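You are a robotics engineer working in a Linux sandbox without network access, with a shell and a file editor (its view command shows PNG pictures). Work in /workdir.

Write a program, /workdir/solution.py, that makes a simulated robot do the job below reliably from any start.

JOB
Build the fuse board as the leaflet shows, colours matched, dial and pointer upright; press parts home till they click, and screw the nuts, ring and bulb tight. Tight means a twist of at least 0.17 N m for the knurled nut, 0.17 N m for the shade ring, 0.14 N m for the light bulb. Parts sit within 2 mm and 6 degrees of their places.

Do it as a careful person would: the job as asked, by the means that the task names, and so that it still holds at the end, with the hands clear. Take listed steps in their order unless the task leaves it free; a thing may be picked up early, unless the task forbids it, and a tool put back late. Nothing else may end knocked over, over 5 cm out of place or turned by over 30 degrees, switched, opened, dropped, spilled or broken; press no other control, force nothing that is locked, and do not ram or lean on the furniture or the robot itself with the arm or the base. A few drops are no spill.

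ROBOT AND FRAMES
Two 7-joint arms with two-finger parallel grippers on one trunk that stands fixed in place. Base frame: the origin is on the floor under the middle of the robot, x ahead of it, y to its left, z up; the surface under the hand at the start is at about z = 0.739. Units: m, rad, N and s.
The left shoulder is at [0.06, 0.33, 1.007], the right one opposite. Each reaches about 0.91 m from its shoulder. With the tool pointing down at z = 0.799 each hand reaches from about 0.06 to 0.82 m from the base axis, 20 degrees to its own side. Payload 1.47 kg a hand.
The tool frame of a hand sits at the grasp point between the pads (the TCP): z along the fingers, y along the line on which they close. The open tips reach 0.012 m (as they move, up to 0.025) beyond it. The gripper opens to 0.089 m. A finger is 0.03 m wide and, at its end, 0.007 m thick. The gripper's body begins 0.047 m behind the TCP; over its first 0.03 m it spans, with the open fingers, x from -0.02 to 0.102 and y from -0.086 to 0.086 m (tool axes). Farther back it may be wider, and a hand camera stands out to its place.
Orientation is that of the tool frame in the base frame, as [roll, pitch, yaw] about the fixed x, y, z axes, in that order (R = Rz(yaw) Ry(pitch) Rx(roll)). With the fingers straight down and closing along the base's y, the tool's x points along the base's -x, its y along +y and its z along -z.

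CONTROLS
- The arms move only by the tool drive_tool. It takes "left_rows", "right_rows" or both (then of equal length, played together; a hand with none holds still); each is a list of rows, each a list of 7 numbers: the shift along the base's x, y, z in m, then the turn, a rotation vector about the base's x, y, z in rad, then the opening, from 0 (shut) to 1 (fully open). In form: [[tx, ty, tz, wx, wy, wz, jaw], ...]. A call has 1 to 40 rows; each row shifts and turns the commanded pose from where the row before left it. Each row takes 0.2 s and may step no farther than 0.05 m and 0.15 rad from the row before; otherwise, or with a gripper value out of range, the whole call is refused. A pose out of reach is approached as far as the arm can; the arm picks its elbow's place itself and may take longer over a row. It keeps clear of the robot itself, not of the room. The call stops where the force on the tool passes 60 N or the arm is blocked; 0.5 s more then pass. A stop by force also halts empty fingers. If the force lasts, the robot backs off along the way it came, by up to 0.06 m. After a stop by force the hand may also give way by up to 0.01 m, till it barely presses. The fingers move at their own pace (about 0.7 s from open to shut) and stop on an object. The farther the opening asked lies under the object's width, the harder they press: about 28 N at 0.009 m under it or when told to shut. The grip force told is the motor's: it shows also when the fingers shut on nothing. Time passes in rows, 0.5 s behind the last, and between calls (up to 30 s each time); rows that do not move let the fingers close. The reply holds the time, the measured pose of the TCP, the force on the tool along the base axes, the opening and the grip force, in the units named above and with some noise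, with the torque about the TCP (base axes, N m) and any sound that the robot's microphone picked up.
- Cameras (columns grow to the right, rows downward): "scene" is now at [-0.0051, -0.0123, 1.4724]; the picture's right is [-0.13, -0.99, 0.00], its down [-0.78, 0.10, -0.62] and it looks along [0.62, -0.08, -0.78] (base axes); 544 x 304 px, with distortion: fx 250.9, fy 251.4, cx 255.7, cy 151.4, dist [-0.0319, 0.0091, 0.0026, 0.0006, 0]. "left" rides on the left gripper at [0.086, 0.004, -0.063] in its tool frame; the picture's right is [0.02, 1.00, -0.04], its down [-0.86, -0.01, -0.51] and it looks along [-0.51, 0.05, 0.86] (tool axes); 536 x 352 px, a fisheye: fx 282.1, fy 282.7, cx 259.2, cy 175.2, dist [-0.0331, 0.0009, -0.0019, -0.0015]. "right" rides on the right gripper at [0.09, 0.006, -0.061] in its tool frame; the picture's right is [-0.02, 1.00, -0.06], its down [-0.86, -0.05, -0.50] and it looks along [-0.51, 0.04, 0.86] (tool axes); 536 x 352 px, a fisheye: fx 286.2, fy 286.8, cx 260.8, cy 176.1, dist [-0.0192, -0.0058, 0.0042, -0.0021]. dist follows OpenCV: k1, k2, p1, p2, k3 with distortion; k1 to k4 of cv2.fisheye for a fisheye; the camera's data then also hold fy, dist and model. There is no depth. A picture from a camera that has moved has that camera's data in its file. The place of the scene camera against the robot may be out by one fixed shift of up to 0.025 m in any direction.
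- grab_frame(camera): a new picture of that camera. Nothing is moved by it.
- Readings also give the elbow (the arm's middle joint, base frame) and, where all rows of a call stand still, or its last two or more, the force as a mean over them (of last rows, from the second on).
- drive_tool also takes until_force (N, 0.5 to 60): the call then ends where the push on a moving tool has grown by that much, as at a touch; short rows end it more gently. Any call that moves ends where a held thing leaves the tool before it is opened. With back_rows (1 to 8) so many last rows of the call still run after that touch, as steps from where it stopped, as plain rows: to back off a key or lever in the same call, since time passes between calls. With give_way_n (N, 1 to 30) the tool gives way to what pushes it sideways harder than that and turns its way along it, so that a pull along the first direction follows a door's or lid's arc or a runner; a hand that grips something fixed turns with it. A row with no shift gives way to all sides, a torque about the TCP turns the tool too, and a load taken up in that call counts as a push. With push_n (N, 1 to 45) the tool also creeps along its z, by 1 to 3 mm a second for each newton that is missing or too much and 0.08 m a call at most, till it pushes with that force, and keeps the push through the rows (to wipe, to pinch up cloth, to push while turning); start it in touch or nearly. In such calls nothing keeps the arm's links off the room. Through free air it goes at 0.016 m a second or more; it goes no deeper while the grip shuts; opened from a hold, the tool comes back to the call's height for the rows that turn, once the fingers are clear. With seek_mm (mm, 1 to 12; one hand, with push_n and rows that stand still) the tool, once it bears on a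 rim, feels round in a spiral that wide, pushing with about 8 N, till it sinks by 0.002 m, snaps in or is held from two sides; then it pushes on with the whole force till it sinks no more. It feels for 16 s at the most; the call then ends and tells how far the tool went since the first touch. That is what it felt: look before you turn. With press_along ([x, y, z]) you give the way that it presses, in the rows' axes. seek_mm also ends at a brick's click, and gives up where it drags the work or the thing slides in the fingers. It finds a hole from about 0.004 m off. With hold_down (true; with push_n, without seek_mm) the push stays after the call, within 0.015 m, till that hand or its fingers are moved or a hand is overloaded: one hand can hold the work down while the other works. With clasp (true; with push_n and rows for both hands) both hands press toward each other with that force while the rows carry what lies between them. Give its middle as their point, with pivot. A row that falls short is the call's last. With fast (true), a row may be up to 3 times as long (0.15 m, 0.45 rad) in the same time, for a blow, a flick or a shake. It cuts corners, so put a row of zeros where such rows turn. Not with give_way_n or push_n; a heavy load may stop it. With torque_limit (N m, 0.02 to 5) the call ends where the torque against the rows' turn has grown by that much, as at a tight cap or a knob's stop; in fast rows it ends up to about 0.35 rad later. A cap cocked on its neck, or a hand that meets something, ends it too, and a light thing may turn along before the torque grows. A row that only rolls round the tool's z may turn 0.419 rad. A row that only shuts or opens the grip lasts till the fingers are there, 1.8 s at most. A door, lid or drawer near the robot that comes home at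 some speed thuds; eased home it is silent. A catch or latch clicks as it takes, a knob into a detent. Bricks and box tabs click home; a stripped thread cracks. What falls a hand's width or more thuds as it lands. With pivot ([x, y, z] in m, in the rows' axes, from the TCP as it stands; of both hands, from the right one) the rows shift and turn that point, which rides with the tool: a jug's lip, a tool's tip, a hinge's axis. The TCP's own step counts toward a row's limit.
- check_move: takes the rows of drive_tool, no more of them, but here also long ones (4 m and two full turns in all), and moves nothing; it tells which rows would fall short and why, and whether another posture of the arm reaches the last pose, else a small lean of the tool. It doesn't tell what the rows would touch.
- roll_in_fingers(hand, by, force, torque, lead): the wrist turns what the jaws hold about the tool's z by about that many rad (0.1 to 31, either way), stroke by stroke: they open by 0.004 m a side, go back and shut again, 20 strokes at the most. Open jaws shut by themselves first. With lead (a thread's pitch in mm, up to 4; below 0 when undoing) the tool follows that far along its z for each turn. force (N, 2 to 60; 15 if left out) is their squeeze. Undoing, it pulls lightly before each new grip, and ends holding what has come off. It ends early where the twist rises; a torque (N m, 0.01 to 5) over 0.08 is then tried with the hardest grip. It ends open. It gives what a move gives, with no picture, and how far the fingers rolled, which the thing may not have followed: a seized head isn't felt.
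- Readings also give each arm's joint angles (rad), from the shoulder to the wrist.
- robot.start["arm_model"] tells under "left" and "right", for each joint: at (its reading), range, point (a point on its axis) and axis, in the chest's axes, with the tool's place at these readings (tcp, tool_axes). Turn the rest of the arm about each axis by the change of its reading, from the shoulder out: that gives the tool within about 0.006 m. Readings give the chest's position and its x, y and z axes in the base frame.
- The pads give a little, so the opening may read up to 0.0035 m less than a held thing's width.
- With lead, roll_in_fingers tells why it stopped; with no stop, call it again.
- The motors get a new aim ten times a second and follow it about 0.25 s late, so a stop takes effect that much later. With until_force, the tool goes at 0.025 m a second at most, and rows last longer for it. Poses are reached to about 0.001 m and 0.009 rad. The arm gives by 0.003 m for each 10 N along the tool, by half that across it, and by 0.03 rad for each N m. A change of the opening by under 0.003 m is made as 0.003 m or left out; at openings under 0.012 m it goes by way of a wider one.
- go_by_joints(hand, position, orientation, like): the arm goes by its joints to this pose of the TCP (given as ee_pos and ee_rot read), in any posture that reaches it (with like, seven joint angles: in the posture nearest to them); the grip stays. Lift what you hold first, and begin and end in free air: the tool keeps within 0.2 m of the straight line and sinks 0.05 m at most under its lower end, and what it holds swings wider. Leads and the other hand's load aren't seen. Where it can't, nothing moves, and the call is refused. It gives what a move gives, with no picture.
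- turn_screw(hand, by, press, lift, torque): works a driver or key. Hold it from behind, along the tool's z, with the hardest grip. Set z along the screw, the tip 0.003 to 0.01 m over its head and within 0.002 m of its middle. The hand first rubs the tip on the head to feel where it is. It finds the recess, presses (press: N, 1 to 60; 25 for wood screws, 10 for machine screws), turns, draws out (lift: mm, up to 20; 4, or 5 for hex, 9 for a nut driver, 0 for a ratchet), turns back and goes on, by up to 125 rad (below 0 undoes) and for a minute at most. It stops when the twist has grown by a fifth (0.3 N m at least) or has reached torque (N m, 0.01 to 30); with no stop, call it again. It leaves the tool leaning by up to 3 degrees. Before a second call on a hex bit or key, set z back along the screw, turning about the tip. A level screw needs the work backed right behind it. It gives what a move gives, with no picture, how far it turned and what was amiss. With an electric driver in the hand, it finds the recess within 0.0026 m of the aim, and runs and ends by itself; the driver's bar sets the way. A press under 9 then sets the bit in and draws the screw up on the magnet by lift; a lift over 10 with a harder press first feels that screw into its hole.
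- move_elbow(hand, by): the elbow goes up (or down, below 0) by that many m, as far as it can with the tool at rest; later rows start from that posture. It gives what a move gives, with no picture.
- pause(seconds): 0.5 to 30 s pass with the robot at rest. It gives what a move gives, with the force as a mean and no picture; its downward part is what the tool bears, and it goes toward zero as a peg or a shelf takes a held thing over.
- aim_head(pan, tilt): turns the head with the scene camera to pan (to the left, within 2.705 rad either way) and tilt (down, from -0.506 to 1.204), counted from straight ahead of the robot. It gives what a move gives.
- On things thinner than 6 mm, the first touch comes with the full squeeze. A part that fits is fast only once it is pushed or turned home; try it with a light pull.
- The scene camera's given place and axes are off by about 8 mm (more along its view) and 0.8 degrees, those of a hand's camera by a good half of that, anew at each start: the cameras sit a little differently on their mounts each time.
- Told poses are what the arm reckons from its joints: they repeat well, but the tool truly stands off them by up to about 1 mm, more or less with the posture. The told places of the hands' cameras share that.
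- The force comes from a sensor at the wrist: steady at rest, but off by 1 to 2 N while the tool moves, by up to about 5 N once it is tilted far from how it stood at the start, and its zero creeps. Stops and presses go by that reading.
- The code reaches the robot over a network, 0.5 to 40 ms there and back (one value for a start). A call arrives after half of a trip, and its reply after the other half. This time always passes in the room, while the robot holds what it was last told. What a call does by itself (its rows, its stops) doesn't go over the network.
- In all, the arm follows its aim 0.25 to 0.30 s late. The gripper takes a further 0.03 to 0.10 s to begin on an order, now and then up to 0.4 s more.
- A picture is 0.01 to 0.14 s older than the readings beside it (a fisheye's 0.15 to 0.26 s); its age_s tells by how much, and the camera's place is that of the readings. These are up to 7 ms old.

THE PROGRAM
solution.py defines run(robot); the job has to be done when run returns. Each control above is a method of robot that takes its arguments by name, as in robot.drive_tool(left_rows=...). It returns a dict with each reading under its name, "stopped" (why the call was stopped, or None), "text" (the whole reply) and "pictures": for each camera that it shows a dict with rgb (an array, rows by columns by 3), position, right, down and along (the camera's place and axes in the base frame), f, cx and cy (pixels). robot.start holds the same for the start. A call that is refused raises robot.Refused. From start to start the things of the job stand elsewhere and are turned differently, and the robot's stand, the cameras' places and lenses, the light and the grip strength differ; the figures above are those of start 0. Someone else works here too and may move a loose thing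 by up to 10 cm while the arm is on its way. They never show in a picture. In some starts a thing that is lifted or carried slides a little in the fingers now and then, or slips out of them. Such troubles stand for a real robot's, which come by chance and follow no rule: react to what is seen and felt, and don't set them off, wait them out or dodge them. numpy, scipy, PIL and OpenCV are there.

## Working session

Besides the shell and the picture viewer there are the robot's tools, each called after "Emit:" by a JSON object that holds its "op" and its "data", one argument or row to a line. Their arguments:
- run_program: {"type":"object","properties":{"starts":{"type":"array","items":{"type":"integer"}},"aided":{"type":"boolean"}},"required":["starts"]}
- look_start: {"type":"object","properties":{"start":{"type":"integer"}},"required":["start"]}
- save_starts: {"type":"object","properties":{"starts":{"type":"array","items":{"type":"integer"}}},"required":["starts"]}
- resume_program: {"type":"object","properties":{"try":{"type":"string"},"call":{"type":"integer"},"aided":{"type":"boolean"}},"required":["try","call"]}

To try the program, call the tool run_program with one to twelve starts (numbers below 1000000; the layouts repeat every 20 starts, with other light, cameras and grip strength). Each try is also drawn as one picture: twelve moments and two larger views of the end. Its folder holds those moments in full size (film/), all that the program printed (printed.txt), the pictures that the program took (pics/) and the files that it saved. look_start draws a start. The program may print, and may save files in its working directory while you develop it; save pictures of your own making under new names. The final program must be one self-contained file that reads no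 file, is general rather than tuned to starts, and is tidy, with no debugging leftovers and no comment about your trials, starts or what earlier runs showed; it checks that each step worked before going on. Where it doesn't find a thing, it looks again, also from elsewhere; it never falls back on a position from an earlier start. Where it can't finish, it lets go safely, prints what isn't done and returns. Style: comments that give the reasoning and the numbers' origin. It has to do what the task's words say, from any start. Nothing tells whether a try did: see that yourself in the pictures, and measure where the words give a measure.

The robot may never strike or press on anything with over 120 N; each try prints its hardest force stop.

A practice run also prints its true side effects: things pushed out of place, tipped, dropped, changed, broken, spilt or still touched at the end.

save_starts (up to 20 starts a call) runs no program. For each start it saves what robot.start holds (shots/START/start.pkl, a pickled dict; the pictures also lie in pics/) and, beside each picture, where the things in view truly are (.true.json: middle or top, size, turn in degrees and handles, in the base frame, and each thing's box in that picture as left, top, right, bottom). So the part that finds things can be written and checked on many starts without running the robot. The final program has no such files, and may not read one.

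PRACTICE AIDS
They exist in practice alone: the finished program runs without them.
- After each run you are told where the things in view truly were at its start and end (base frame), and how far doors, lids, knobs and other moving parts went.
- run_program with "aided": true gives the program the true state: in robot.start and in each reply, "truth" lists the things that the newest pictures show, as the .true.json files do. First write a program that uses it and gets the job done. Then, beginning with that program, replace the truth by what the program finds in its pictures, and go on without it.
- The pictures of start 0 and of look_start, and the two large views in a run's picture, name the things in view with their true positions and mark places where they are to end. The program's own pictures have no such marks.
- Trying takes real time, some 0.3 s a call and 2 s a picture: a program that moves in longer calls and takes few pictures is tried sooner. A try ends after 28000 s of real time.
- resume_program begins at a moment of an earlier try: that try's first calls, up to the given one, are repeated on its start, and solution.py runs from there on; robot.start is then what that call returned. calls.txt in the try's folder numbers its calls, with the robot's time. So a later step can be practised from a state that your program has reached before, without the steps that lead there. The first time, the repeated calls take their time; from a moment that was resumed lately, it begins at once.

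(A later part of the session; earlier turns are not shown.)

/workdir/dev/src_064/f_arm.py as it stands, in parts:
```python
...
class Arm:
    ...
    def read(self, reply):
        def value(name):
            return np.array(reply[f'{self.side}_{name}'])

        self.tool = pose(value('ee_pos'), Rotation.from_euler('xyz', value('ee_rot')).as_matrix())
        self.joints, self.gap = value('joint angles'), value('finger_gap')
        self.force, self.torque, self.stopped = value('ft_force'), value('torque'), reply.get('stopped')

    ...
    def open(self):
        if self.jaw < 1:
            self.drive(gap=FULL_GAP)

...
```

Emit:
{"op": "run_program", "data": {
  "starts": [150,151,152,153,154,155,156,157,158,159]
}}

```text
start 150: the program ran to its end; ended at 1988 s after 1371 calls; force stops 0; side effects: none; picture: runs/064_start150/film.png
truly, at the start (base frame, m): fuse board middle [0.609, 0.037, 0.77], turned -86.0 degrees; neutral block middle [0.399, 0.392, 0.746], turned -173.0 degrees; brass link middle [0.612, 0.362, 0.743], turned -44.0 degrees; red-marked fuse base middle [0.482, 0.356, 0.751], turned 85.0 degrees; red-marked fuse carrier middle [0.854, 0.363, 0.75], turned 71.0 degrees; pilot lamp middle [0.76, 0.221, 0.751], turned -7.0 degrees; blue-marked fuse base middle [0.814, -0.297, 0.751], turned -118.0 degrees; blue-marked fuse carrier middle [0.626, 0.446, 0.75], turned -39.0 degrees; pilot lamp middle [0.538, 0.246, 0.751], turned 68.0 degrees; yellow-marked fuse base middle [0.653, 0.289, 0.751], turned 151.0 degrees; yellow-marked fuse carrier middle [0.377, 0.018, 0.75], turned 166.0 degrees; pilot lamp middle [0.771, 0.325, 0.751], turned -140.0 degrees; voltmeter middle [0.349, -0.136, 0.753], turned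 128.0 degrees; selector knob middle [0.553, -0.284, 0.748], turned 117.0 degrees; cable bush middle [0.746, 0.005, 0.748], turned 166.0 degrees; cable bush middle [0.308, -0.057, 0.748], turned -18.0 degrees
truly, at the end (base frame, m): fuse board middle [0.605, 0.035, 0.77], turned -87.0 degrees; neutral block middle [0.571, -0.078, 0.783], turned -87.0 degrees; brass link middle [0.572, -0.078, 0.797], turned -87.0 degrees; red-marked fuse base middle [0.585, 0.085, 0.788], turned -87.0 degrees; red-marked fuse carrier middle [0.585, 0.085, 0.805], turned 94.0 degrees; pilot lamp middle [0.665, 0.09, 0.774], turned -133.0 degrees; blue-marked fuse base middle [0.588, 0.034, 0.788], turned -86.0 degrees; blue-marked fuse carrier middle [0.588, 0.034, 0.805], turned -87.0 degrees; pilot lamp middle [0.668, 0.039, 0.774], turned 128.0 degrees; yellow-marked fuse base middle [0.592, -0.017, 0.788], turned -87.0 degrees; yellow-marked fuse carrier middle [0.592, -0.017, 0.805], turned -86.0 degrees; pilot lamp middle [0.671, -0.012, 0.774], turned -74.0 degrees; voltmeter middle [0.649, 0.147, 0.772], turned -87.0 degrees; selector knob middle [0.563, 0.142, 0.785], turned -86.0 degrees; cable bush middle [0.524, 0.056, 0.774], turned 134.0 degrees; cable bush middle [0.527, 0.005, 0.774], turned 40.0 degrees
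The fuse board is built.

start 151: the program ran to its end; ended at 2029 s after 1421 calls; force stops 1, the hardest at 60 N; side effects: none; picture: runs/064_start151/film.png
truly, at the start (base frame, m): fuse board middle [0.674, 0.067, 0.773], turned -90.0 degrees; neutral block middle [0.531, -0.199, 0.747], turned -161.0 degrees; brass link middle [0.683, -0.213, 0.744], turned 114.0 degrees; red-marked fuse base middle [0.477, 0.105, 0.752], turned -124.0 degrees; red-marked fuse carrier middle [0.519, -0.291, 0.751], turned -142.0 degrees; pilot lamp middle [0.738, 0.465, 0.752], turned 73.0 degrees; yellow-marked fuse base middle [0.458, 0.309, 0.752], turned -111.0 degrees; yellow-marked fuse carrier middle [0.803, 0.45, 0.751], turned 91.0 degrees; pilot lamp middle [0.602, 0.442, 0.752], turned 19.0 degrees; blue-marked fuse base middle [0.654, 0.346, 0.752], turned 136.0 degrees; blue-marked fuse carrier middle [0.386, -0.109, 0.751], turned -95.0 degrees; pilot lamp middle [0.586, 0.357, 0.752], turned 13.0 degrees; voltmeter middle [0.563, -0.382, 0.755], turned -80.0 degrees; selector knob middle [0.754, 0.303, 0.749], turned 1.0 degrees; cable bush middle [0.626, -0.351, 0.749], turned -111.0 degrees; cable bush middle [0.757, -0.392, 0.749], turned -108.0 degrees
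truly, at the end (base frame, m): fuse board middle [0.673, 0.067, 0.773], turned -90.0 degrees; neutral block middle [0.629, -0.055, 0.788], turned -90.0 degrees; brass link middle [0.628, -0.055, 0.803], turned 90.0 degrees; red-marked fuse base middle [0.655, 0.123, 0.793], turned 90.0 degrees; red-marked fuse carrier middle [0.655, 0.123, 0.812], turned -90.0 degrees; pilot lamp middle [0.743, 0.123, 0.777], turned -120.0 degrees; yellow-marked fuse base middle [0.655, 0.067, 0.793], turned -90.0 degrees; yellow-marked fuse carrier middle [0.655, 0.067, 0.812], turned -90.0 degrees; pilot lamp middle [0.743, 0.067, 0.777], turned 136.0 degrees; blue-marked fuse base middle [0.655, 0.011, 0.793], turned -90.0 degrees; blue-marked fuse carrier middle [0.655, 0.011, 0.812], turned 91.0 degrees; pilot lamp middle [0.743, 0.011, 0.777], turned 149.0 degrees; voltmeter middle [0.729, 0.187, 0.775], turned -90.0 degrees; selector knob middle [0.633, 0.187, 0.79], turned -89.0 degrees; cable bush middle [0.586, 0.095, 0.777], turned -91.0 degrees; cable bush middle [0.586, 0.038, 0.777], turned -56.0 degrees
The fuse board is built.

start 152: the program ran to its end; ended at 1866 s after 1268 calls; force stops 0; side effects: none; picture: runs/064_start152/film.png
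truly, at the start (base frame, m): fuse board middle [0.505, 0.098, 0.763], turned 2.0 degrees; neutral block middle [0.462, 0.436, 0.739], turned 38.0 degrees; brass link middle [0.72, -0.027, 0.736], turned -84.0 degrees; red-marked fuse base middle [0.629, -0.088, 0.743], turned 121.0 degrees; red-marked fuse carrier middle [0.723, 0.527, 0.742], turned -68.0 degrees; pilot lamp middle [0.668, 0.353, 0.743], turned 140.0 degrees; yellow-marked fuse base middle [0.555, 0.263, 0.743], turned 92.0 degrees; yellow-marked fuse carrier middle [0.387, -0.3, 0.742], turned -158.0 degrees; pilot lamp middle [0.744, 0.096, 0.743], turned 94.0 degrees; blue-marked fuse base middle [0.571, 0.338, 0.743], turned -169.0 degrees; blue-marked fuse carrier middle [0.526, -0.214, 0.742], turned 106.0 degrees; pilot lamp middle [0.753, 0.397, 0.743], turned -154.0 degrees; voltmeter middle [0.69, 0.293, 0.746], turned -44.0 degrees; selector knob middle [0.444, -0.404, 0.741], turned -35.0 degrees; cable bush middle [0.64, 0.513, 0.74], turned -67.0 degrees; cable bush middle [0.544, -0.059, 0.74], turned -55.0 degrees
truly, at the end (base frame, m): fuse board middle [0.503, 0.097, 0.763], turned 2.0 degrees; neutral block middle [0.618, 0.06, 0.776], turned 2.0 degrees; brass link middle [0.618, 0.06, 0.791], turned 2.0 degrees; red-marked fuse base middle [0.452, 0.078, 0.781], turned 2.0 degrees; red-marked fuse carrier middle [0.452, 0.078, 0.799], turned 2.0 degrees; pilot lamp middle [0.449, 0.159, 0.767], turned -40.0 degrees; yellow-marked fuse base middle [0.504, 0.08, 0.781], turned 2.0 degrees; yellow-marked fuse carrier middle [0.504, 0.08, 0.799], turned -178.0 degrees; pilot lamp middle [0.501, 0.161, 0.767], turned 77.0 degrees; blue-marked fuse base middle [0.556,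 0.082, 0.781], turned -178.0 degrees; blue-marked fuse carrier middle [0.556, 0.082, 0.799], turned 2.0 degrees; pilot lamp middle [0.553, 0.163, 0.767], turned 112.0 degrees; voltmeter middle [0.39, 0.145, 0.765], turned 2.0 degrees; selector knob middle [0.393, 0.056, 0.779], turned 4.0 degrees; cable bush middle [0.48, 0.015, 0.767], turned 19.0 degrees; cable bush middle [0.532, 0.017, 0.767], turned -2.0 degrees
The fuse board is built.

start 153: the program ran to its end; ended at 1985 s after 1386 calls; force stops 0; side effects: none; picture: runs/064_start153/film.png
truly, at the start (base frame, m): fuse board middle [0.443, 0.147, 0.768], turned -1.0 degrees; neutral block middle [0.554, -0.061, 0.744], turned 19.0 degrees; brass link middle [0.694, 0.08, 0.741], turned -87.0 degrees; blue-marked fuse base middle [0.714, 0.575, 0.749], turned 103.0 degrees; blue-marked fuse carrier middle [0.387, 0.38, 0.748], turned -154.0 degrees; pilot lamp middle [0.677, 0.459, 0.749], turned -8.0 degrees; red-marked fuse base middle [0.668, -0.1, 0.749], turned 6.0 degrees; red-marked fuse carrier middle [0.695, 0.165, 0.748], turned -92.0 degrees; pilot lamp middle [0.645, 0.22, 0.749], turned -11.0 degrees; yellow-marked fuse base middle [0.54, 0.364, 0.749], turned 12.0 degrees; yellow-marked fuse carrier middle [0.728, 0.283, 0.748], turned 77.0 degrees; pilot lamp middle [0.501, 0.535, 0.749], turned 122.0 degrees; voltmeter middle [0.672, -0.328, 0.751], turned 140.0 degrees; selector knob middle [0.589, 0.415, 0.746], turned 5.0 degrees; cable bush middle [0.435, -0.29, 0.745], turned 29.0 degrees; cable bush middle [0.433, -0.149, 0.745], turned -72.0 degrees
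truly, at the end (base frame, m): fuse board middle [0.444, 0.147, 0.768], turned -2.0 degrees; neutral block middle [0.556, 0.101, 0.782], turned -3.0 degrees; brass link middle [0.557, 0.1, 0.796], turned -2.0 degrees; blue-marked fuse base middle [0.39, 0.132, 0.787], turned -2.0 degrees; blue-marked fuse carrier middle [0.39, 0.132, 0.805], turned 178.0 degrees; pilot lamp middle [0.394, 0.214, 0.772], turned -1.0 degrees; red-marked fuse base middle [0.443, 0.13, 0.787], turned -2.0 degrees; red-marked fuse carrier middle [0.443, 0.13, 0.805], turned -2.0 degrees; pilot lamp middle [0.446, 0.212, 0.772], turned 13.0 degrees; yellow-marked fuse base middle [0.496, 0.127, 0.787], turned -2.0 degrees; yellow-marked fuse carrier middle [0.496, 0.127, 0.805], turned -2.0 degrees; pilot lamp middle [0.499, 0.21, 0.772], turned -108.0 degrees; voltmeter middle [0.333, 0.204, 0.77], turned -2.0 degrees; selector knob middle [0.329, 0.114, 0.784], turned -2.0 degrees; cable bush middle [0.467, 0.064, 0.772], turned 132.0 degrees; cable bush middle [0.414, 0.066, 0.772], turned -10.0 degrees
selector knob: the grip is askew; trying again
shade ring: it did not go home; trying again
The fuse board is built.

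start 154: the program ran to its end; ended at 2024 s after 1374 calls; force stops 0; side effects: none; picture: runs/064_start154/film.png
truly, at the start (base frame, m): fuse board middle [0.606, -0.026, 0.786], turned -79.0 degrees; neutral block middle [0.362, -0.193, 0.758], turned 179.0 degrees; brass link middle [0.389, 0.144, 0.755], turned -21.0 degrees; yellow-marked fuse base middle [0.678, 0.441, 0.764], turned -83.0 degrees; yellow-marked fuse carrier middle [0.675, 0.217, 0.763], turned -101.0 degrees; pilot lamp middle [0.602, 0.369, 0.764], turned -98.0 degrees; blue-marked fuse base middle [0.528, 0.439, 0.764], turned 153.0 degrees; blue-marked fuse carrier middle [0.513, 0.277, 0.763], turned 31.0 degrees; pilot lamp middle [0.791, 0.285, 0.764], turned -99.0 degrees; red-marked fuse base middle [0.422, 0.019, 0.764], turned 12.0 degrees; red-marked fuse carrier middle [0.362, -0.448, 0.763], turned -88.0 degrees; pilot lamp middle [0.581, 0.262, 0.764], turned 152.0 degrees; voltmeter middle [0.655, -0.259, 0.767], turned -116.0 degrees; selector knob middle [0.461, -0.246, 0.76], turned 42.0 degrees; cable bush middle [0.779, -0.113, 0.76], turned -15.0 degrees; cable bush middle [0.782, 0.381, 0.76], turned 1.0 degrees
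truly, at the end (base frame, m): fuse board middle [0.606, -0.026, 0.786], turned -79.0 degrees; neutral block middle [0.584, -0.162, 0.801], turned 101.0 degrees; brass link middle [0.583, -0.161, 0.817], turned -79.0 degrees; yellow-marked fuse base middle [0.576, 0.028, 0.807], turned -80.0 degrees; yellow-marked fuse carrier middle [0.576, 0.028, 0.827], turned 101.0 degrees; pilot lamp middle [0.666, 0.045, 0.79], turned 47.0 degrees; blue-marked fuse base middle [0.587, -0.03, 0.807], turned 101.0 degrees; blue-marked fuse carrier middle [0.587, -0.03, 0.827], turned 101.0 degrees; pilot lamp middle [0.677, -0.013, 0.79], turned -21.0 degrees; red-marked fuse base middle [0.598, -0.088, 0.807], turned 101.0 degrees; red-marked fuse carrier middle [0.598, -0.088, 0.827], turned -79.0 degrees; pilot lamp middle [0.689, -0.071, 0.79], turned -31.0 degrees; voltmeter middle [0.64, 0.109, 0.788], turned -80.0 degrees; selector knob middle [0.541, 0.09, 0.804], turned -80.0 degrees; cable bush middle [0.509, -0.014, 0.79], turned -34.0 degrees; cable bush middle [0.52, -0.073, 0.79], turned 21.0 degrees
voltmeter: it slipped out of the fingers; trying again
The fuse board is built.

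start 155: the program ran to its end; ended at 2309 s after 1616 calls; force stops 0; side effects: none; picture: runs/064_start155/film.png
truly, at the start (base frame, m): fuse board middle [0.661, -0.05, 0.77], turned -90.0 degrees; neutral block middle [0.473, 0.19, 0.746], turned 114.0 degrees; brass link middle [0.488, -0.106, 0.743], turned -84.0 degrees; red-marked fuse base middle [0.679, 0.194, 0.751], turned -44.0 degrees; red-marked fuse carrier middle [0.585, 0.365, 0.75], turned -77.0 degrees; pilot lamp middle [0.675, 0.346, 0.751], turned 120.0 degrees; blue-marked fuse base middle [0.668, 0.434, 0.751], turned -53.0 degrees; blue-marked fuse carrier middle [0.466, -0.227, 0.75], turned -94.0 degrees; pilot lamp middle [0.773, 0.314, 0.751], turned 131.0 degrees; yellow-marked fuse base middle [0.873, 0.253, 0.751], turned 149.0 degrees; yellow-marked fuse carrier middle [0.772, -0.318, 0.75], turned 138.0 degrees; pilot lamp middle [0.56, 0.259, 0.751], turned 17.0 degrees; voltmeter middle [0.467, -0.007, 0.754], turned -111.0 degrees; selector knob middle [0.508, -0.181, 0.748], turned 108.0 degrees; cable bush middle [0.845, -0.378, 0.748], turned -124.0 degrees; cable bush middle [0.698, -0.258, 0.748], turned -117.0 degrees
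truly, at the end (base frame, m): fuse board middle [0.659, -0.051, 0.77], turned -89.0 degrees; neutral block middle [0.619, -0.165, 0.784], turned 90.0 degrees; brass link middle [0.619, -0.165, 0.798], turned -90.0 degrees; red-marked fuse base middle [0.642, 0.002, 0.789], turned -90.0 degrees; red-marked fuse carrier middle [0.642, 0.002, 0.807], turned -90.0 degrees; pilot lamp middle [0.724, 0.002, 0.775], turned -166.0 degrees; blue-marked fuse base middle [0.642, -0.051, 0.789], turned -90.0 degrees; blue-marked fuse carrier middle [0.642, -0.051, 0.807], turned 91.0 degrees; pilot lamp middle [0.724, -0.05, 0.775], turned -129.0 degrees; yellow-marked fuse base middle [0.643, -0.103, 0.789], turned 90.0 degrees; yellow-marked fuse carrier middle [0.643, -0.103, 0.807], turned 91.0 degrees; pilot lamp middle [0.725, -0.102, 0.775], turned 133.0 degrees; voltmeter middle [0.711, 0.062, 0.773], turned -89.0 degrees; selector knob middle [0.621, 0.061, 0.787], turned -89.0 degrees; cable bush middle [0.577, -0.025, 0.775], turned -135.0 degrees; cable bush middle [0.578, -0.078, 0.775], turned -55.0 degrees
cable bush: the fingers shut on nothing; trying again
pilot lamp: it has slid in the fingers; trying again
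selector knob: it has slid in the fingers; trying again
fuse carrier: it slipped out of the fingers; trying again
fuse carrier: it did not go in; trying again
The fuse board is built.

start 156: the program ran to its end; ended at 2215 s after 1496 calls; force stops 0; side effects: none; picture: runs/064_start156/film.png
truly, at the start (base frame, m): fuse board middle [0.405, -0.086, 0.776], turned 4.0 degrees; neutral block middle [0.493, -0.297, 0.751], turned -124.0 degrees; brass link middle [0.39, -0.278, 0.748], turned 25.0 degrees; red-marked fuse base middle [0.503, 0.202, 0.756], turned 32.0 degrees; red-marked fuse carrier middle [0.367, 0.307, 0.755], turned -52.0 degrees; pilot lamp middle [0.544, 0.388, 0.756], turned -89.0 degrees; blue-marked fuse base middle [0.53, 0.125, 0.756], turned 136.0 degrees; blue-marked fuse carrier middle [0.5, 0.305, 0.755], turned 159.0 degrees; pilot lamp middle [0.602, -0.012, 0.756], turned 97.0 degrees; yellow-marked fuse base middle [0.365, 0.145, 0.756], turned 66.0 degrees; yellow-marked fuse carrier middle [0.69, 0.11, 0.755], turned 41.0 degrees; pilot lamp middle [0.646, 0.273, 0.756], turned -39.0 degrees; voltmeter middle [0.821, -0.282, 0.758], turned -31.0 degrees; selector knob middle [0.679, 0.037, 0.753], turned -21.0 degrees; cable bush middle [0.716, -0.256, 0.752], turned 156.0 degrees; cable bush middle [0.681, -0.112, 0.752], turned 99.0 degrees
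truly, at the end (base frame, m): fuse board middle [0.404, -0.087, 0.776], turned 3.0 degrees; neutral block middle [0.526, -0.125, 0.791], turned -177.0 degrees; brass link middle [0.526, -0.124, 0.806], turned 3.0 degrees; red-marked fuse base middle [0.35, -0.109, 0.796], turned 3.0 degrees; red-marked fuse carrier middle [0.35, -0.109, 0.815], turned 3.0 degrees; pilot lamp middle [0.345, -0.023, 0.781], turned -26.0 degrees; blue-marked fuse base middle [0.405, -0.105, 0.796], turned -177.0 degrees; blue-marked fuse carrier middle [0.405, -0.105, 0.815], turned 3.0 degrees; pilot lamp middle [0.4, -0.019, 0.781], turned -101.0 degrees; yellow-marked fuse base middle [0.46, -0.102, 0.796], turned 3.0 degrees; yellow-marked fuse carrier middle [0.46, -0.102, 0.815], turned 3.0 degrees; pilot lamp middle [0.455, -0.016, 0.781], turned -130.0 degrees; voltmeter middle [0.283, -0.039, 0.779], turned 3.0 degrees; selector knob middle [0.288, -0.133, 0.793], turned 4.0 degrees; cable bush middle [0.381, -0.175, 0.781], turned -163.0 degrees; cable bush middle [0.437, -0.172, 0.781], turned -149.0 degrees
selector knob: it slipped out of the fingers; trying again
selector knob: the grip is askew; trying again
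voltmeter: it has slid in the fingers; trying again
fuse base: it has slid in the fingers; trying again
fuse carrier: it slipped out of the fingers; trying again
knurled nut: it slipped out of the fingers; trying again
The fuse board is built.

start 157: the program ran to its end; ended at 2195 s after 1599 calls; force stops 0; side effects: none; picture: runs/064_start157/film.png
truly, at the start (base frame, m): fuse board middle [0.605, -0.027, 0.778], turned -88.0 degrees; neutral block middle [0.709, 0.436, 0.751], turned -3.0 degrees; brass link middle [0.405, -0.185, 0.748], turned -51.0 degrees; red-marked fuse base middle [0.404, 0.148, 0.757], turned 105.0 degrees; red-marked fuse carrier middle [0.514, -0.419, 0.755], turned -177.0 degrees; pilot lamp middle [0.551, 0.307, 0.757], turned 39.0 degrees; yellow-marked fuse base middle [0.78, -0.066, 0.757], turned 166.0 degrees; yellow-marked fuse carrier middle [0.376, -0.051, 0.755], turned -11.0 degrees; pilot lamp middle [0.807, 0.31, 0.757], turned -177.0 degrees; blue-marked fuse base middle [0.574, 0.436, 0.757], turned -132.0 degrees; blue-marked fuse carrier middle [0.455, 0.397, 0.755], turned 164.0 degrees; pilot lamp middle [0.732, 0.194, 0.757], turned -40.0 degrees; voltmeter middle [0.69, -0.292, 0.759], turned 15.0 degrees; selector knob middle [0.656, -0.236, 0.753], turned 175.0 degrees; cable bush middle [0.735, -0.465, 0.753], turned 144.0 degrees; cable bush middle [0.663, -0.438, 0.753], turned -9.0 degrees
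truly, at the end (base frame, m): fuse board middle [0.605, -0.028, 0.778], turned -88.0 degrees; neutral block middle [0.564, -0.152, 0.793], turned -88.0 degrees; brass link middle [0.564, -0.152, 0.808], turned -88.0 degrees; red-marked fuse base middle [0.584, 0.028, 0.798], turned -88.0 degrees; red-marked fuse carrier middle [0.584, 0.028, 0.817], turned -88.0 degrees; pilot lamp middle [0.672, 0.032, 0.782], turned -119.0 degrees; yellow-marked fuse base middle [0.586, -0.028, 0.798], turned 92.0 degrees; yellow-marked fuse carrier middle [0.586, -0.028, 0.817], turned 92.0 degrees; pilot lamp middle [0.674, -0.025, 0.782], turned -34.0 degrees; blue-marked fuse base middle [0.588, -0.085, 0.798], turned 92.0 degrees; blue-marked fuse carrier middle [0.588, -0.085, 0.817], turned -87.0 degrees; pilot lamp middle [0.677, -0.082, 0.782], turned -36.0 degrees; voltmeter middle [0.656, 0.096, 0.78], turned -89.0 degrees; selector knob middle [0.56, 0.092, 0.795], turned -88.0 degrees; cable bush middle [0.517, -0.06, 0.782], turned -95.0 degrees; cable bush middle [0.515, -0.002, 0.782], turned -2.0 degrees
selector knob: it is not held as planned; trying again
selector knob: it is not held as planned; trying again
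selector knob: it has slid in the fingers; trying again
fuse base: it slipped out of the fingers; trying again
The fuse board is built.

start 158: the program ran to its end; ended at 2935 s after 2012 calls; force stops 1, the hardest at 60 N; side effects: none; picture: runs/064_start158/film.png
truly, at the start (base frame, m): fuse board middle [0.614, 0.039, 0.771], turned -83.0 degrees; neutral block middle [0.513, -0.415, 0.747], turned 75.0 degrees; brass link middle [0.486, 0.457, 0.744], turned -123.0 degrees; red-marked fuse base middle [0.448, 0.141, 0.751], turned 162.0 degrees; red-marked fuse carrier middle [0.679, -0.257, 0.75], turned 150.0 degrees; pilot lamp middle [0.582, 0.39, 0.751], turned -36.0 degrees; blue-marked fuse base middle [0.893, 0.288, 0.751], turned -166.0 degrees; blue-marked fuse carrier middle [0.413, 0.033, 0.75], turned -127.0 degrees; pilot lamp middle [0.554, 0.504, 0.751], turned -145.0 degrees; yellow-marked fuse base middle [0.494, 0.266, 0.751], turned -80.0 degrees; yellow-marked fuse carrier middle [0.338, 0.325, 0.75], turned -34.0 degrees; pilot lamp middle [0.7, 0.313, 0.751], turned -98.0 degrees; voltmeter middle [0.794, 0.449, 0.754], turned 27.0 degrees; selector knob middle [0.654, -0.176, 0.748], turned 137.0 degrees; cable bush middle [0.323, -0.009, 0.748], turned -47.0 degrees; cable bush middle [0.492, -0.295, 0.748], turned -11.0 degrees
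truly, at the end (base frame, m): fuse board middle [0.614, 0.038, 0.771], turned -84.0 degrees; neutral block middle [0.584, -0.08, 0.785], turned 96.0 degrees; brass link middle [0.585, -0.08, 0.799], turned -84.0 degrees; red-marked fuse base middle [0.591, 0.089, 0.789], turned 96.0 degrees; red-marked fuse carrier middle [0.591, 0.089, 0.807], turned -84.0 degrees; pilot lamp middle [0.672, 0.098, 0.775], turned -129.0 degrees; blue-marked fuse base middle [0.597, 0.037, 0.789], turned 96.0 degrees; blue-marked fuse carrier middle [0.597, 0.037, 0.807], turned -83.0 degrees; pilot lamp middle [0.678, 0.046, 0.775], turned 41.0 degrees; yellow-marked fuse base middle [0.603, -0.015, 0.789], turned -83.0 degrees; yellow-marked fuse carrier middle [0.603, -0.015, 0.807], turned 96.0 degrees; pilot lamp middle [0.684, -0.006, 0.775], turned -9.0 degrees; voltmeter middle [0.653, 0.156, 0.773], turned -84.0 degrees; selector knob middle [0.564, 0.146, 0.787], turned -83.0 degrees; cable bush middle [0.53, 0.056, 0.775], turned 151.0 degrees; cable bush middle [0.536, 0.003, 0.775], turned 86.0 degrees
fuse base: the hand met something; trying again
fuse carrier: it slipped out of the fingers; trying again
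fuse carrier: it slipped out of the fingers; trying again
fuse carrier: it has slid in the fingers; trying again
fuse carrier: it has slid in the fingers; trying again
fuse carrier: it is not held as planned; trying again
lamp holder: it slipped out of the fingers; trying again
lamp holder: the way was cut short; trying again
lamp holder: the hand met something; trying again
lamp holder: the hand met something; trying again
lamp holder: the hand met something; trying again
lamp holder: the hand met something; trying again
lamp holder: the hand met something; trying again
lamp holder: the hand met something; trying again
lamp holder: the hand met something; trying again
lamp holder: the hand met something; trying again
The fuse board is built.

start 159: the program ran to its end; ended at 2041 s after 1360 calls; force stops 0; side effects: none; picture: runs/064_start159/film.png
truly, at the start (base frame, m): fuse board middle [0.635, 0.105, 0.771], turned -68.0 degrees; neutral block middle [0.43, -0.275, 0.747], turned 7.0 degrees; brass link middle [0.503, -0.172, 0.744], turned 54.0 degrees; blue-marked fuse base middle [0.433, 0.337, 0.752], turned -100.0 degrees; blue-marked fuse carrier middle [0.631, 0.531, 0.751], turned 37.0 degrees; pilot lamp middle [0.719, 0.406, 0.752], turned 72.0 degrees; red-marked fuse base middle [0.908, 0.364, 0.752], turned -52.0 degrees; red-marked fuse carrier middle [0.716, 0.321, 0.751], turned -150.0 degrees; pilot lamp middle [0.358, 0.161, 0.752], turned -76.0 degrees; yellow-marked fuse base middle [0.429, 0.46, 0.752], turned 37.0 degrees; yellow-marked fuse carrier middle [0.541, 0.307, 0.751], turned -71.0 degrees; pilot lamp middle [0.593, 0.428, 0.752], turned -42.0 degrees; voltmeter middle [0.758, -0.159, 0.754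], turned -137.0 degrees; selector knob middle [0.9, -0.333, 0.749], turned 72.0 degrees; cable bush middle [0.675, -0.11, 0.748], turned 9.0 degrees; cable bush middle [0.787, 0.147, 0.748], turned 134.0 degrees
truly, at the end (base frame, m): fuse board middle [0.632, 0.107, 0.771], turned -68.0 degrees; neutral block middle [0.636, -0.014, 0.785], turned -68.0 degrees; brass link middle [0.637, -0.014, 0.799], turned 112.0 degrees; blue-marked fuse base middle [0.597, 0.148, 0.789], turned -68.0 degrees; blue-marked fuse carrier middle [0.597, 0.148, 0.807], turned -68.0 degrees; pilot lamp middle [0.672, 0.179, 0.775], turned 38.0 degrees; red-marked fuse base middle [0.617, 0.1, 0.789], turned -67.0 degrees; red-marked fuse carrier middle [0.617, 0.1, 0.807], turned -67.0 degrees; pilot lamp middle [0.692, 0.131, 0.775], turned -9.0 degrees; yellow-marked fuse base middle [0.636, 0.052, 0.789], turned -68.0 degrees; yellow-marked fuse carrier middle [0.636, 0.052, 0.807], turned 112.0 degrees; pilot lamp middle [0.712, 0.083, 0.775], turned 21.0 degrees; voltmeter middle [0.638, 0.23, 0.773], turned -67.0 degrees; selector knob middle [0.556, 0.196, 0.787], turned -67.0 degrees; cable bush middle [0.567, 0.051, 0.775], turned -31.0 degrees; cable bush middle [0.547, 0.1, 0.775], turned 146.0 degrees
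The fuse board is built.
```

```bash
cd /workdir; cat /tmp/m.py | cut -c1-200 | tail -32; for s in 151 158; do echo == $s; awk '{$1="";$2="";$3="";print}' runs/064_start$s/calls.txt | sort | uniq -c; done
```

```text
exec(open('/workdir/dev/load.py').read())
# board, block, link, (base, carrier, lamp) x3, meter, knob, bush, bush
D={130:"608 36 770 574 -77 783 575 -78 797 588 85 788 588 85 805 667 91 774 591 35 788 591 35 805 671 40 774 595 -16 788 595 -16 805 674 -11 774 651 148 772 564 142 785 527 56 774 530 4 774",
131:"673 67 773 627 -55 788 627 -55 803 655 123 793 655 123 812 742 123 777 654 67 793 654 67 812 742 66 777 654 11 793 654 11 812 742 10 777 729 187 775 633 187 790 585 96 777 585 39 777",
132:"506 97 763 622 62 776 621 61 791 455 78 781 455 78 799 451 159 767 507 80 781 507 80 799 503 162 767 558 83 781 558 83 799 554 164 767 392 144 765 396 55 779 483 15 767 536 17 767",
133:"440 147 768 554 102 782 554 101 796 387 131 787 387 131 805 389 213 772 440 129 787 440 129 806 442 212 772 492 128 787 492 128 805 495 210 772 329 202 770 327 112 784 411 65 772 465 64 772",
134:"605 -26 786 582 -161 801 582 -162 817 575 29 807 575 29 827 666 45 790 586 -30 807 586 -30 827 677 -13 790 597 -88 807 597 -88 827 688 -71 790 641 109 788 541 91 804 509 -13 790 519 -72 790",
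135:"661 -51 770 620 -166 784 620 -165 798 643 1 789 643 1 807 725 2 775 644 -51 789 644 -51 807 725 -50 775 644 -103 789 644 -103 807 726 -103 775 712 62 773 622 61 787 579 -25 775 579 -79 775",
136:"404 -86 776 526 -122 791 527 -122 806 350 -108 796 350 -108 815 344 -22 781 405 -104 796 405 -104 814 399 -18 781 460 -100 796 460 -100 815 454 -15 781 282 -40 779 289 -134 793 382 -174 781 438 -
137:"604 -28 778 565 -153 793 564 -153 808 584 28 798 584 28 817 672 31 782 586 -29 798 586 -29 817 674 -25 782 588 -85 798 588 -85 817 677 -82 782 656 96 780 559 92 795 515 -3 782 517 -60 782",
138:"613 38 771 585 -80 785 585 -80 799 590 88 789 590 88 807 672 98 775 596 36 789 596 36 807 678 46 775 602 -16 789 602 -16 807 684 -6 775 652 156 773 563 145 787 529 55 775 535 2 775",
139:"633 106 771 638 -15 785 639 -15 799 597 147 789 597 147 807 673 178 775 617 99 789 617 99 807 693 130 775 637 51 789 637 51 807 713 82 775 639 229 773 556 195 787 548 99 775 568 50 775"}
N=[(0,0,34.7),(*NEUTRAL_AT,49.3),(*NEUTRAL_AT,64.3)]
for x in sorted(WAYS): N+=[(x,FUSE_Y,54.1),(x,FUSE_Y,73.1),(x,LAMP_Y,39)]
N+=[(*METER_AT,37),(*(np.array(KNOB_AT)+draw_knob().scaled(1).middle[:2]/MM),51.7)]+[(*b,39) for b in sorted(map(tuple,BUSHES_AT))]
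N=np.array(N,float); names='board block link base carrier lamp base carrier lamp base carrier lamp meter knob bush bush'.split()
for s,t in D.items():
    P=np.array(t.split(),float).reshape(-1,3); a=N[:,0]+1j*N[:,1]; b=P[:,0]+1j*P[:,1]
    k=np.vdot(a-a.mean(),b-b.mean())/np.vdot(a-a.mean(),a-a.mean()); e=abs(b-b.mean()-k*(a-a.mean())); z=P[:,2]-abs(k)*N[:,2]; z-=np.median(z)
    d=np.hypot(e,z); print(s,'yaw %.1f scale %.3f worst %.1f mm (%s)'%(np.angle(k)/DEG,abs(k),d.max(),names[d.argmax()]))
from PIL import Image,ImageDraw
W=Image.new('RGB',(536*4,352*3))
for i,s in enumerate(D):
    f=max(glob.glob(f'/workdir/runs/057_start{s}/pics/*.png'),key=lambda f:int(f.split('/')[-1].split('_')[0]))
    im=Image.open(f).convert('RGB').point(lambda v:int(255*(v/255)**.8)); ImageDraw.Draw(im).text((250,5),str(s),fill='yellow'); W.paste(im,(i%4*536,i//4*352))
W.save('/workdir/v/a.png')
== 151
   1189    drive_tool
    120    go_by_joints
    108    grab_frame
      4    roll_in_fingers
== 158
   1591    drive_tool
    232    go_by_joints
    181    grab_frame
      6    roll_in_fingers
```

View /workdir/runs/064_start158/film.png

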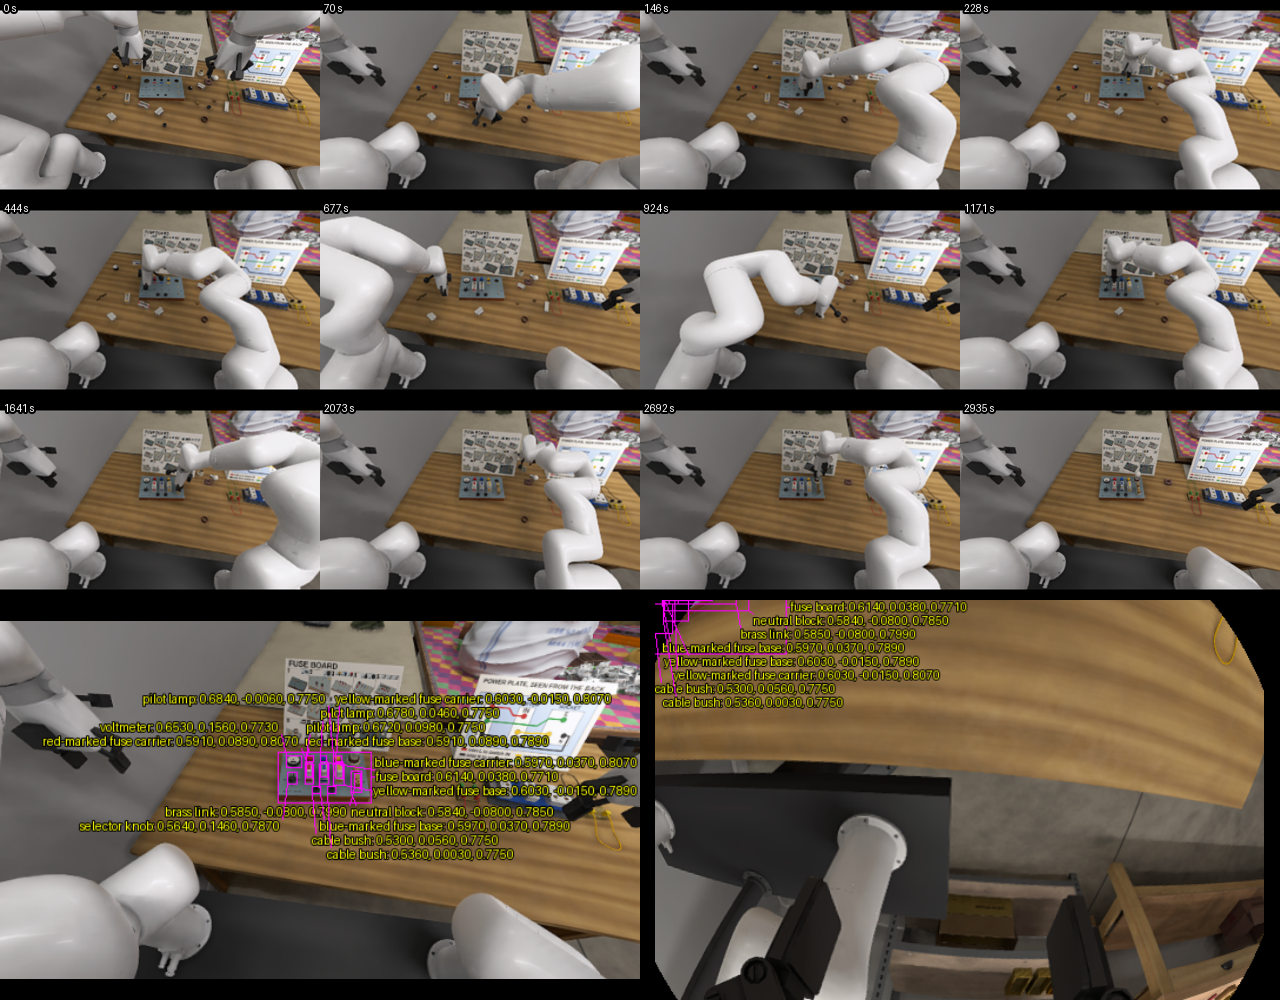

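```bash
cd /workdir && python3 - <<'EOF'
s=open('/tmp/m.py').read()
a=s.index('D={'); b=s.index('N=[(0,0')
D='''D={150:"605 35 770 571 -78 783 572 -78 797 585 85 788 585 85 805 665 90 774 588 34 788 588 34 805 668 39 774 592 -17 788 592 -17 805 671 -12 774 649 147 772 563 142 785 524 56 774 527 5 774",
151:"673 67 773 629 -55 788 628 -55 803 655 123 793 655 123 812 743 123 777 655 67 793 655 67 812 743 67 777 655 11 793 655 11 812 743 11 777 729 187 775 633 187 790 586 95 777 586 38 777",
152:"503 97 763 618 60 776 618 60 791 452 78 781 452 78 799 449 159 767 504 80 781 504 80 799 501 161 767 556 82 781 556 82 799 553 163 767 390 145 765 393 56 779 480 15 767 532 17 767",
153:"444 147 768 556 101 782 557 100 796 390 132 787 390 132 805 394 214 772 443 130 787 443 130 805 446 212 772 496 127 787 496 127 805 499 210 772 333 204 770 329 114 784 414 66 772 467 64 772",
154:"606 -26 786 584 -162 801 583 -161 817 576 28 807 576 28 827 666 45 790 587 -30 807 587 -30 827 677 -13 790 598 -88 807 598 -88 827 689 -71 790 640 109 788 541 90 804 509 -14 790 520 -73 790",
155:"659 -51 770 619 -165 784 619 -165 798 642 2 789 642 2 807 724 2 775 642 -51 789 642 -51 807 724 -50 775 643 -103 789 643 -103 807 725 -102 775 711 62 773 621 61 787 577 -25 775 578 -78 775",
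156:"404 -87 776 526 -125 791 526 -124 806 350 -109 796 350 -109 815 345 -23 781 405 -105 796 405 -105 815 400 -19 781 460 -102 796 460 -102 815 455 -16 781 283 -39 779 288 -133 793 381 -175 781 437 -172 781",
157:"605 -28 778 564 -152 793 564 -152 808 584 28 798 584 28 817 672 32 782 586 -28 798 586 -28 817 674 -25 782 588 -85 798 588 -85 817 677 -82 782 656 96 780 560 92 795 515 -2 782 517 -60 782",
158:"614 38 771 584 -80 785 585 -80 799 591 89 789 591 89 807 672 98 775 597 37 789 597 37 807 678 46 775 603 -15 789 603 -15 807 684 -6 775 653 156 773 564 146 787 530 56 775 536 3 775",
159:"632 107 771 636 -14 785 637 -14 799 597 148 789 597 148 807 672 179 775 617 100 789 617 100 807 692 131 775 636 52 789 636 52 807 712 83 775 638 230 773 556 196 787 547 100 775 567 51 775"}
'''
open('/tmp/m2.py','w').write((s[:a]+D+s[b:]).replace('057_','064_'))
EOF
python3 /tmp/m2.py; python3 - <<'EOF'
import glob,json,numpy as np
T={int(l.split()[0]):l.split()[1] for l in open('/workdir/runs/064_start158/calls.txt') if 'grab' in l}
fs=sorted([f for f in glob.glob('/workdir/runs/064_start158/pics/*.json') if '/000_' not in f],key=lambda f:int(f.split('/')[-1].split('_')[0]))
for (c,t),f in zip(T.items(),fs):
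    if 1650<float(t)<2400: print(c,t,f.split('/')[-1][:-5],np.round(json.load(open(f))['position'],2),end=' | ')
EOF
```

```text
150 yaw -86.5 scale 0.925 worst 1.6 mm (knob)
151 yaw -90.0 scale 1.018 worst 0.7 mm (link)
152 yaw 2.1 scale 0.944 worst 0.7 mm (knob)
153 yaw -2.4 scale 0.957 worst 1.0 mm (block)
154 yaw -79.3 scale 1.073 worst 0.8 mm (knob)
155 yaw -89.5 scale 0.951 worst 0.9 mm (board)
156 yaw 3.3 scale 1.001 worst 1.1 mm (knob)
157 yaw -87.9 scale 1.027 worst 1.0 mm (knob)
158 yaw -83.6 scale 0.951 worst 1.2 mm (block)
159 yaw -67.8 scale 0.946 worst 0.9 mm (knob)
1112 1794.8 1178_right [ 0.5  -0.16  0.94] | 1192 1914.0 1259_right [ 0.6  -0.16  0.94] | 1202 1926.9 1269_right [ 0.89 -0.27  0.95] | 1208 1935.9 1275_right [ 0.89 -0.27  0.87] | 1216 1944.7 1283_right [ 0.82 -0.27  1.  ] | 1219 1948.4 1286_right [ 0.72 -0.22  0.98] | 1226 1959.5 1293_right [ 0.89 -0.32  0.96] | 1235 1972.2 1303_right [ 0.77 -0.22  0.87] | 1245 1986.6 1313_left [0.43 0.49 1.06] | 1248 1989.8 1316_left [0.33 0.27 1.05] | 1251 1992.7 1319_left [0.37 0.12 1.05] | 1254 1995.9 1322_left [0.7  0.04 1.06] | 1257 2000.5 1325_left [0.77 0.28 1.06] | 1260 2004.6 1328_left [0.62 0.43 1.05] | 1266 2016.5 1334_right [ 0.39 -0.42  1.05] | 1269 2020.4 1337_right [ 0.37 -0.23  1.06] | 1272 2023.5 1340_right [ 0.39 -0.04  1.06] | 1275 2027.4 1343_right [ 0.69 -0.17  1.05] | 1278 2031.2 1346_right [ 0.65 -0.26  1.05] | 1281 2033.2 1349_right [ 0.71 -0.41  1.05] | 1285 2069.3 1353_right [ 0.76 -0.25  0.88] | 1293 2078.9 1362_right [ 0.75 -0.26  0.86] | 1301 2090.2 1370_right [ 0.77 -0.23  0.86] | 1310 2104.0 1379_right [ 0.89 -0.32  0.96] | 1319 2116.7 1388_left [0.36 0.45 1.06] | 1322 2120.4 1391_left [0.39 0.28 1.06] | 1325 2122.5 1394_left [0.38 0.13 1.06] | 1328 2125.9 1397_left [0.68 0.03 1.06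] | 1331 2128.1 1400_left [0.77 0.3  1.06] | 1334 2132.6 1403_left [0.71 0.51 1.06] | 1339 2139.5 1408_right [ 0.34 -0.52  1.06] | 1342 2143.2 1411_right [ 0.38 -0.25  1.05] | 1345 2145.5 1414_right [ 0.35 -0.06  1.05] | 1348 2148.8 1417_right [ 0.77 -0.07  1.06] | 1351 2152.7 1420_right [ 0.7  -0.23  1.06] | 1354 2155.2 1423_right [ 0.63 -0.44  1.05] | 1358 2191.9 1428_right [ 0.75 -0.28  0.86] | 1365 2205.2 1435_right [ 0.91 -0.31  0.95] | 1372 2214.7 1442_right [ 0.91 -0.31  0.95] | 1389 2248.0 1459_right [ 0.35 -0.03  0.96] | 1392 2251.2 1462_right [ 0.32 -0.04  0.96] | 1415 2285.8 1486_right [ 0.32 -0.09  0.93] | 1421 2295.0 1492_right [ 0.33 -0.09  0.85] | 1426 2300.5 1497_right [ 0.64 -0.15  0.96] | 1434 2308.9 1506_right [ 0.64 -0.15  0.94] | 1450 2327.3 1522_right [ 0.33 -0.32  0.91] | 1456 2336.3 1528_right [ 0.34 -0.33  0.83] | 1460 2344.0 1532_right [0.63 0.01 0.95] | 1470 2354.8 1542_right [0.63 0.01 0.93] | 
```

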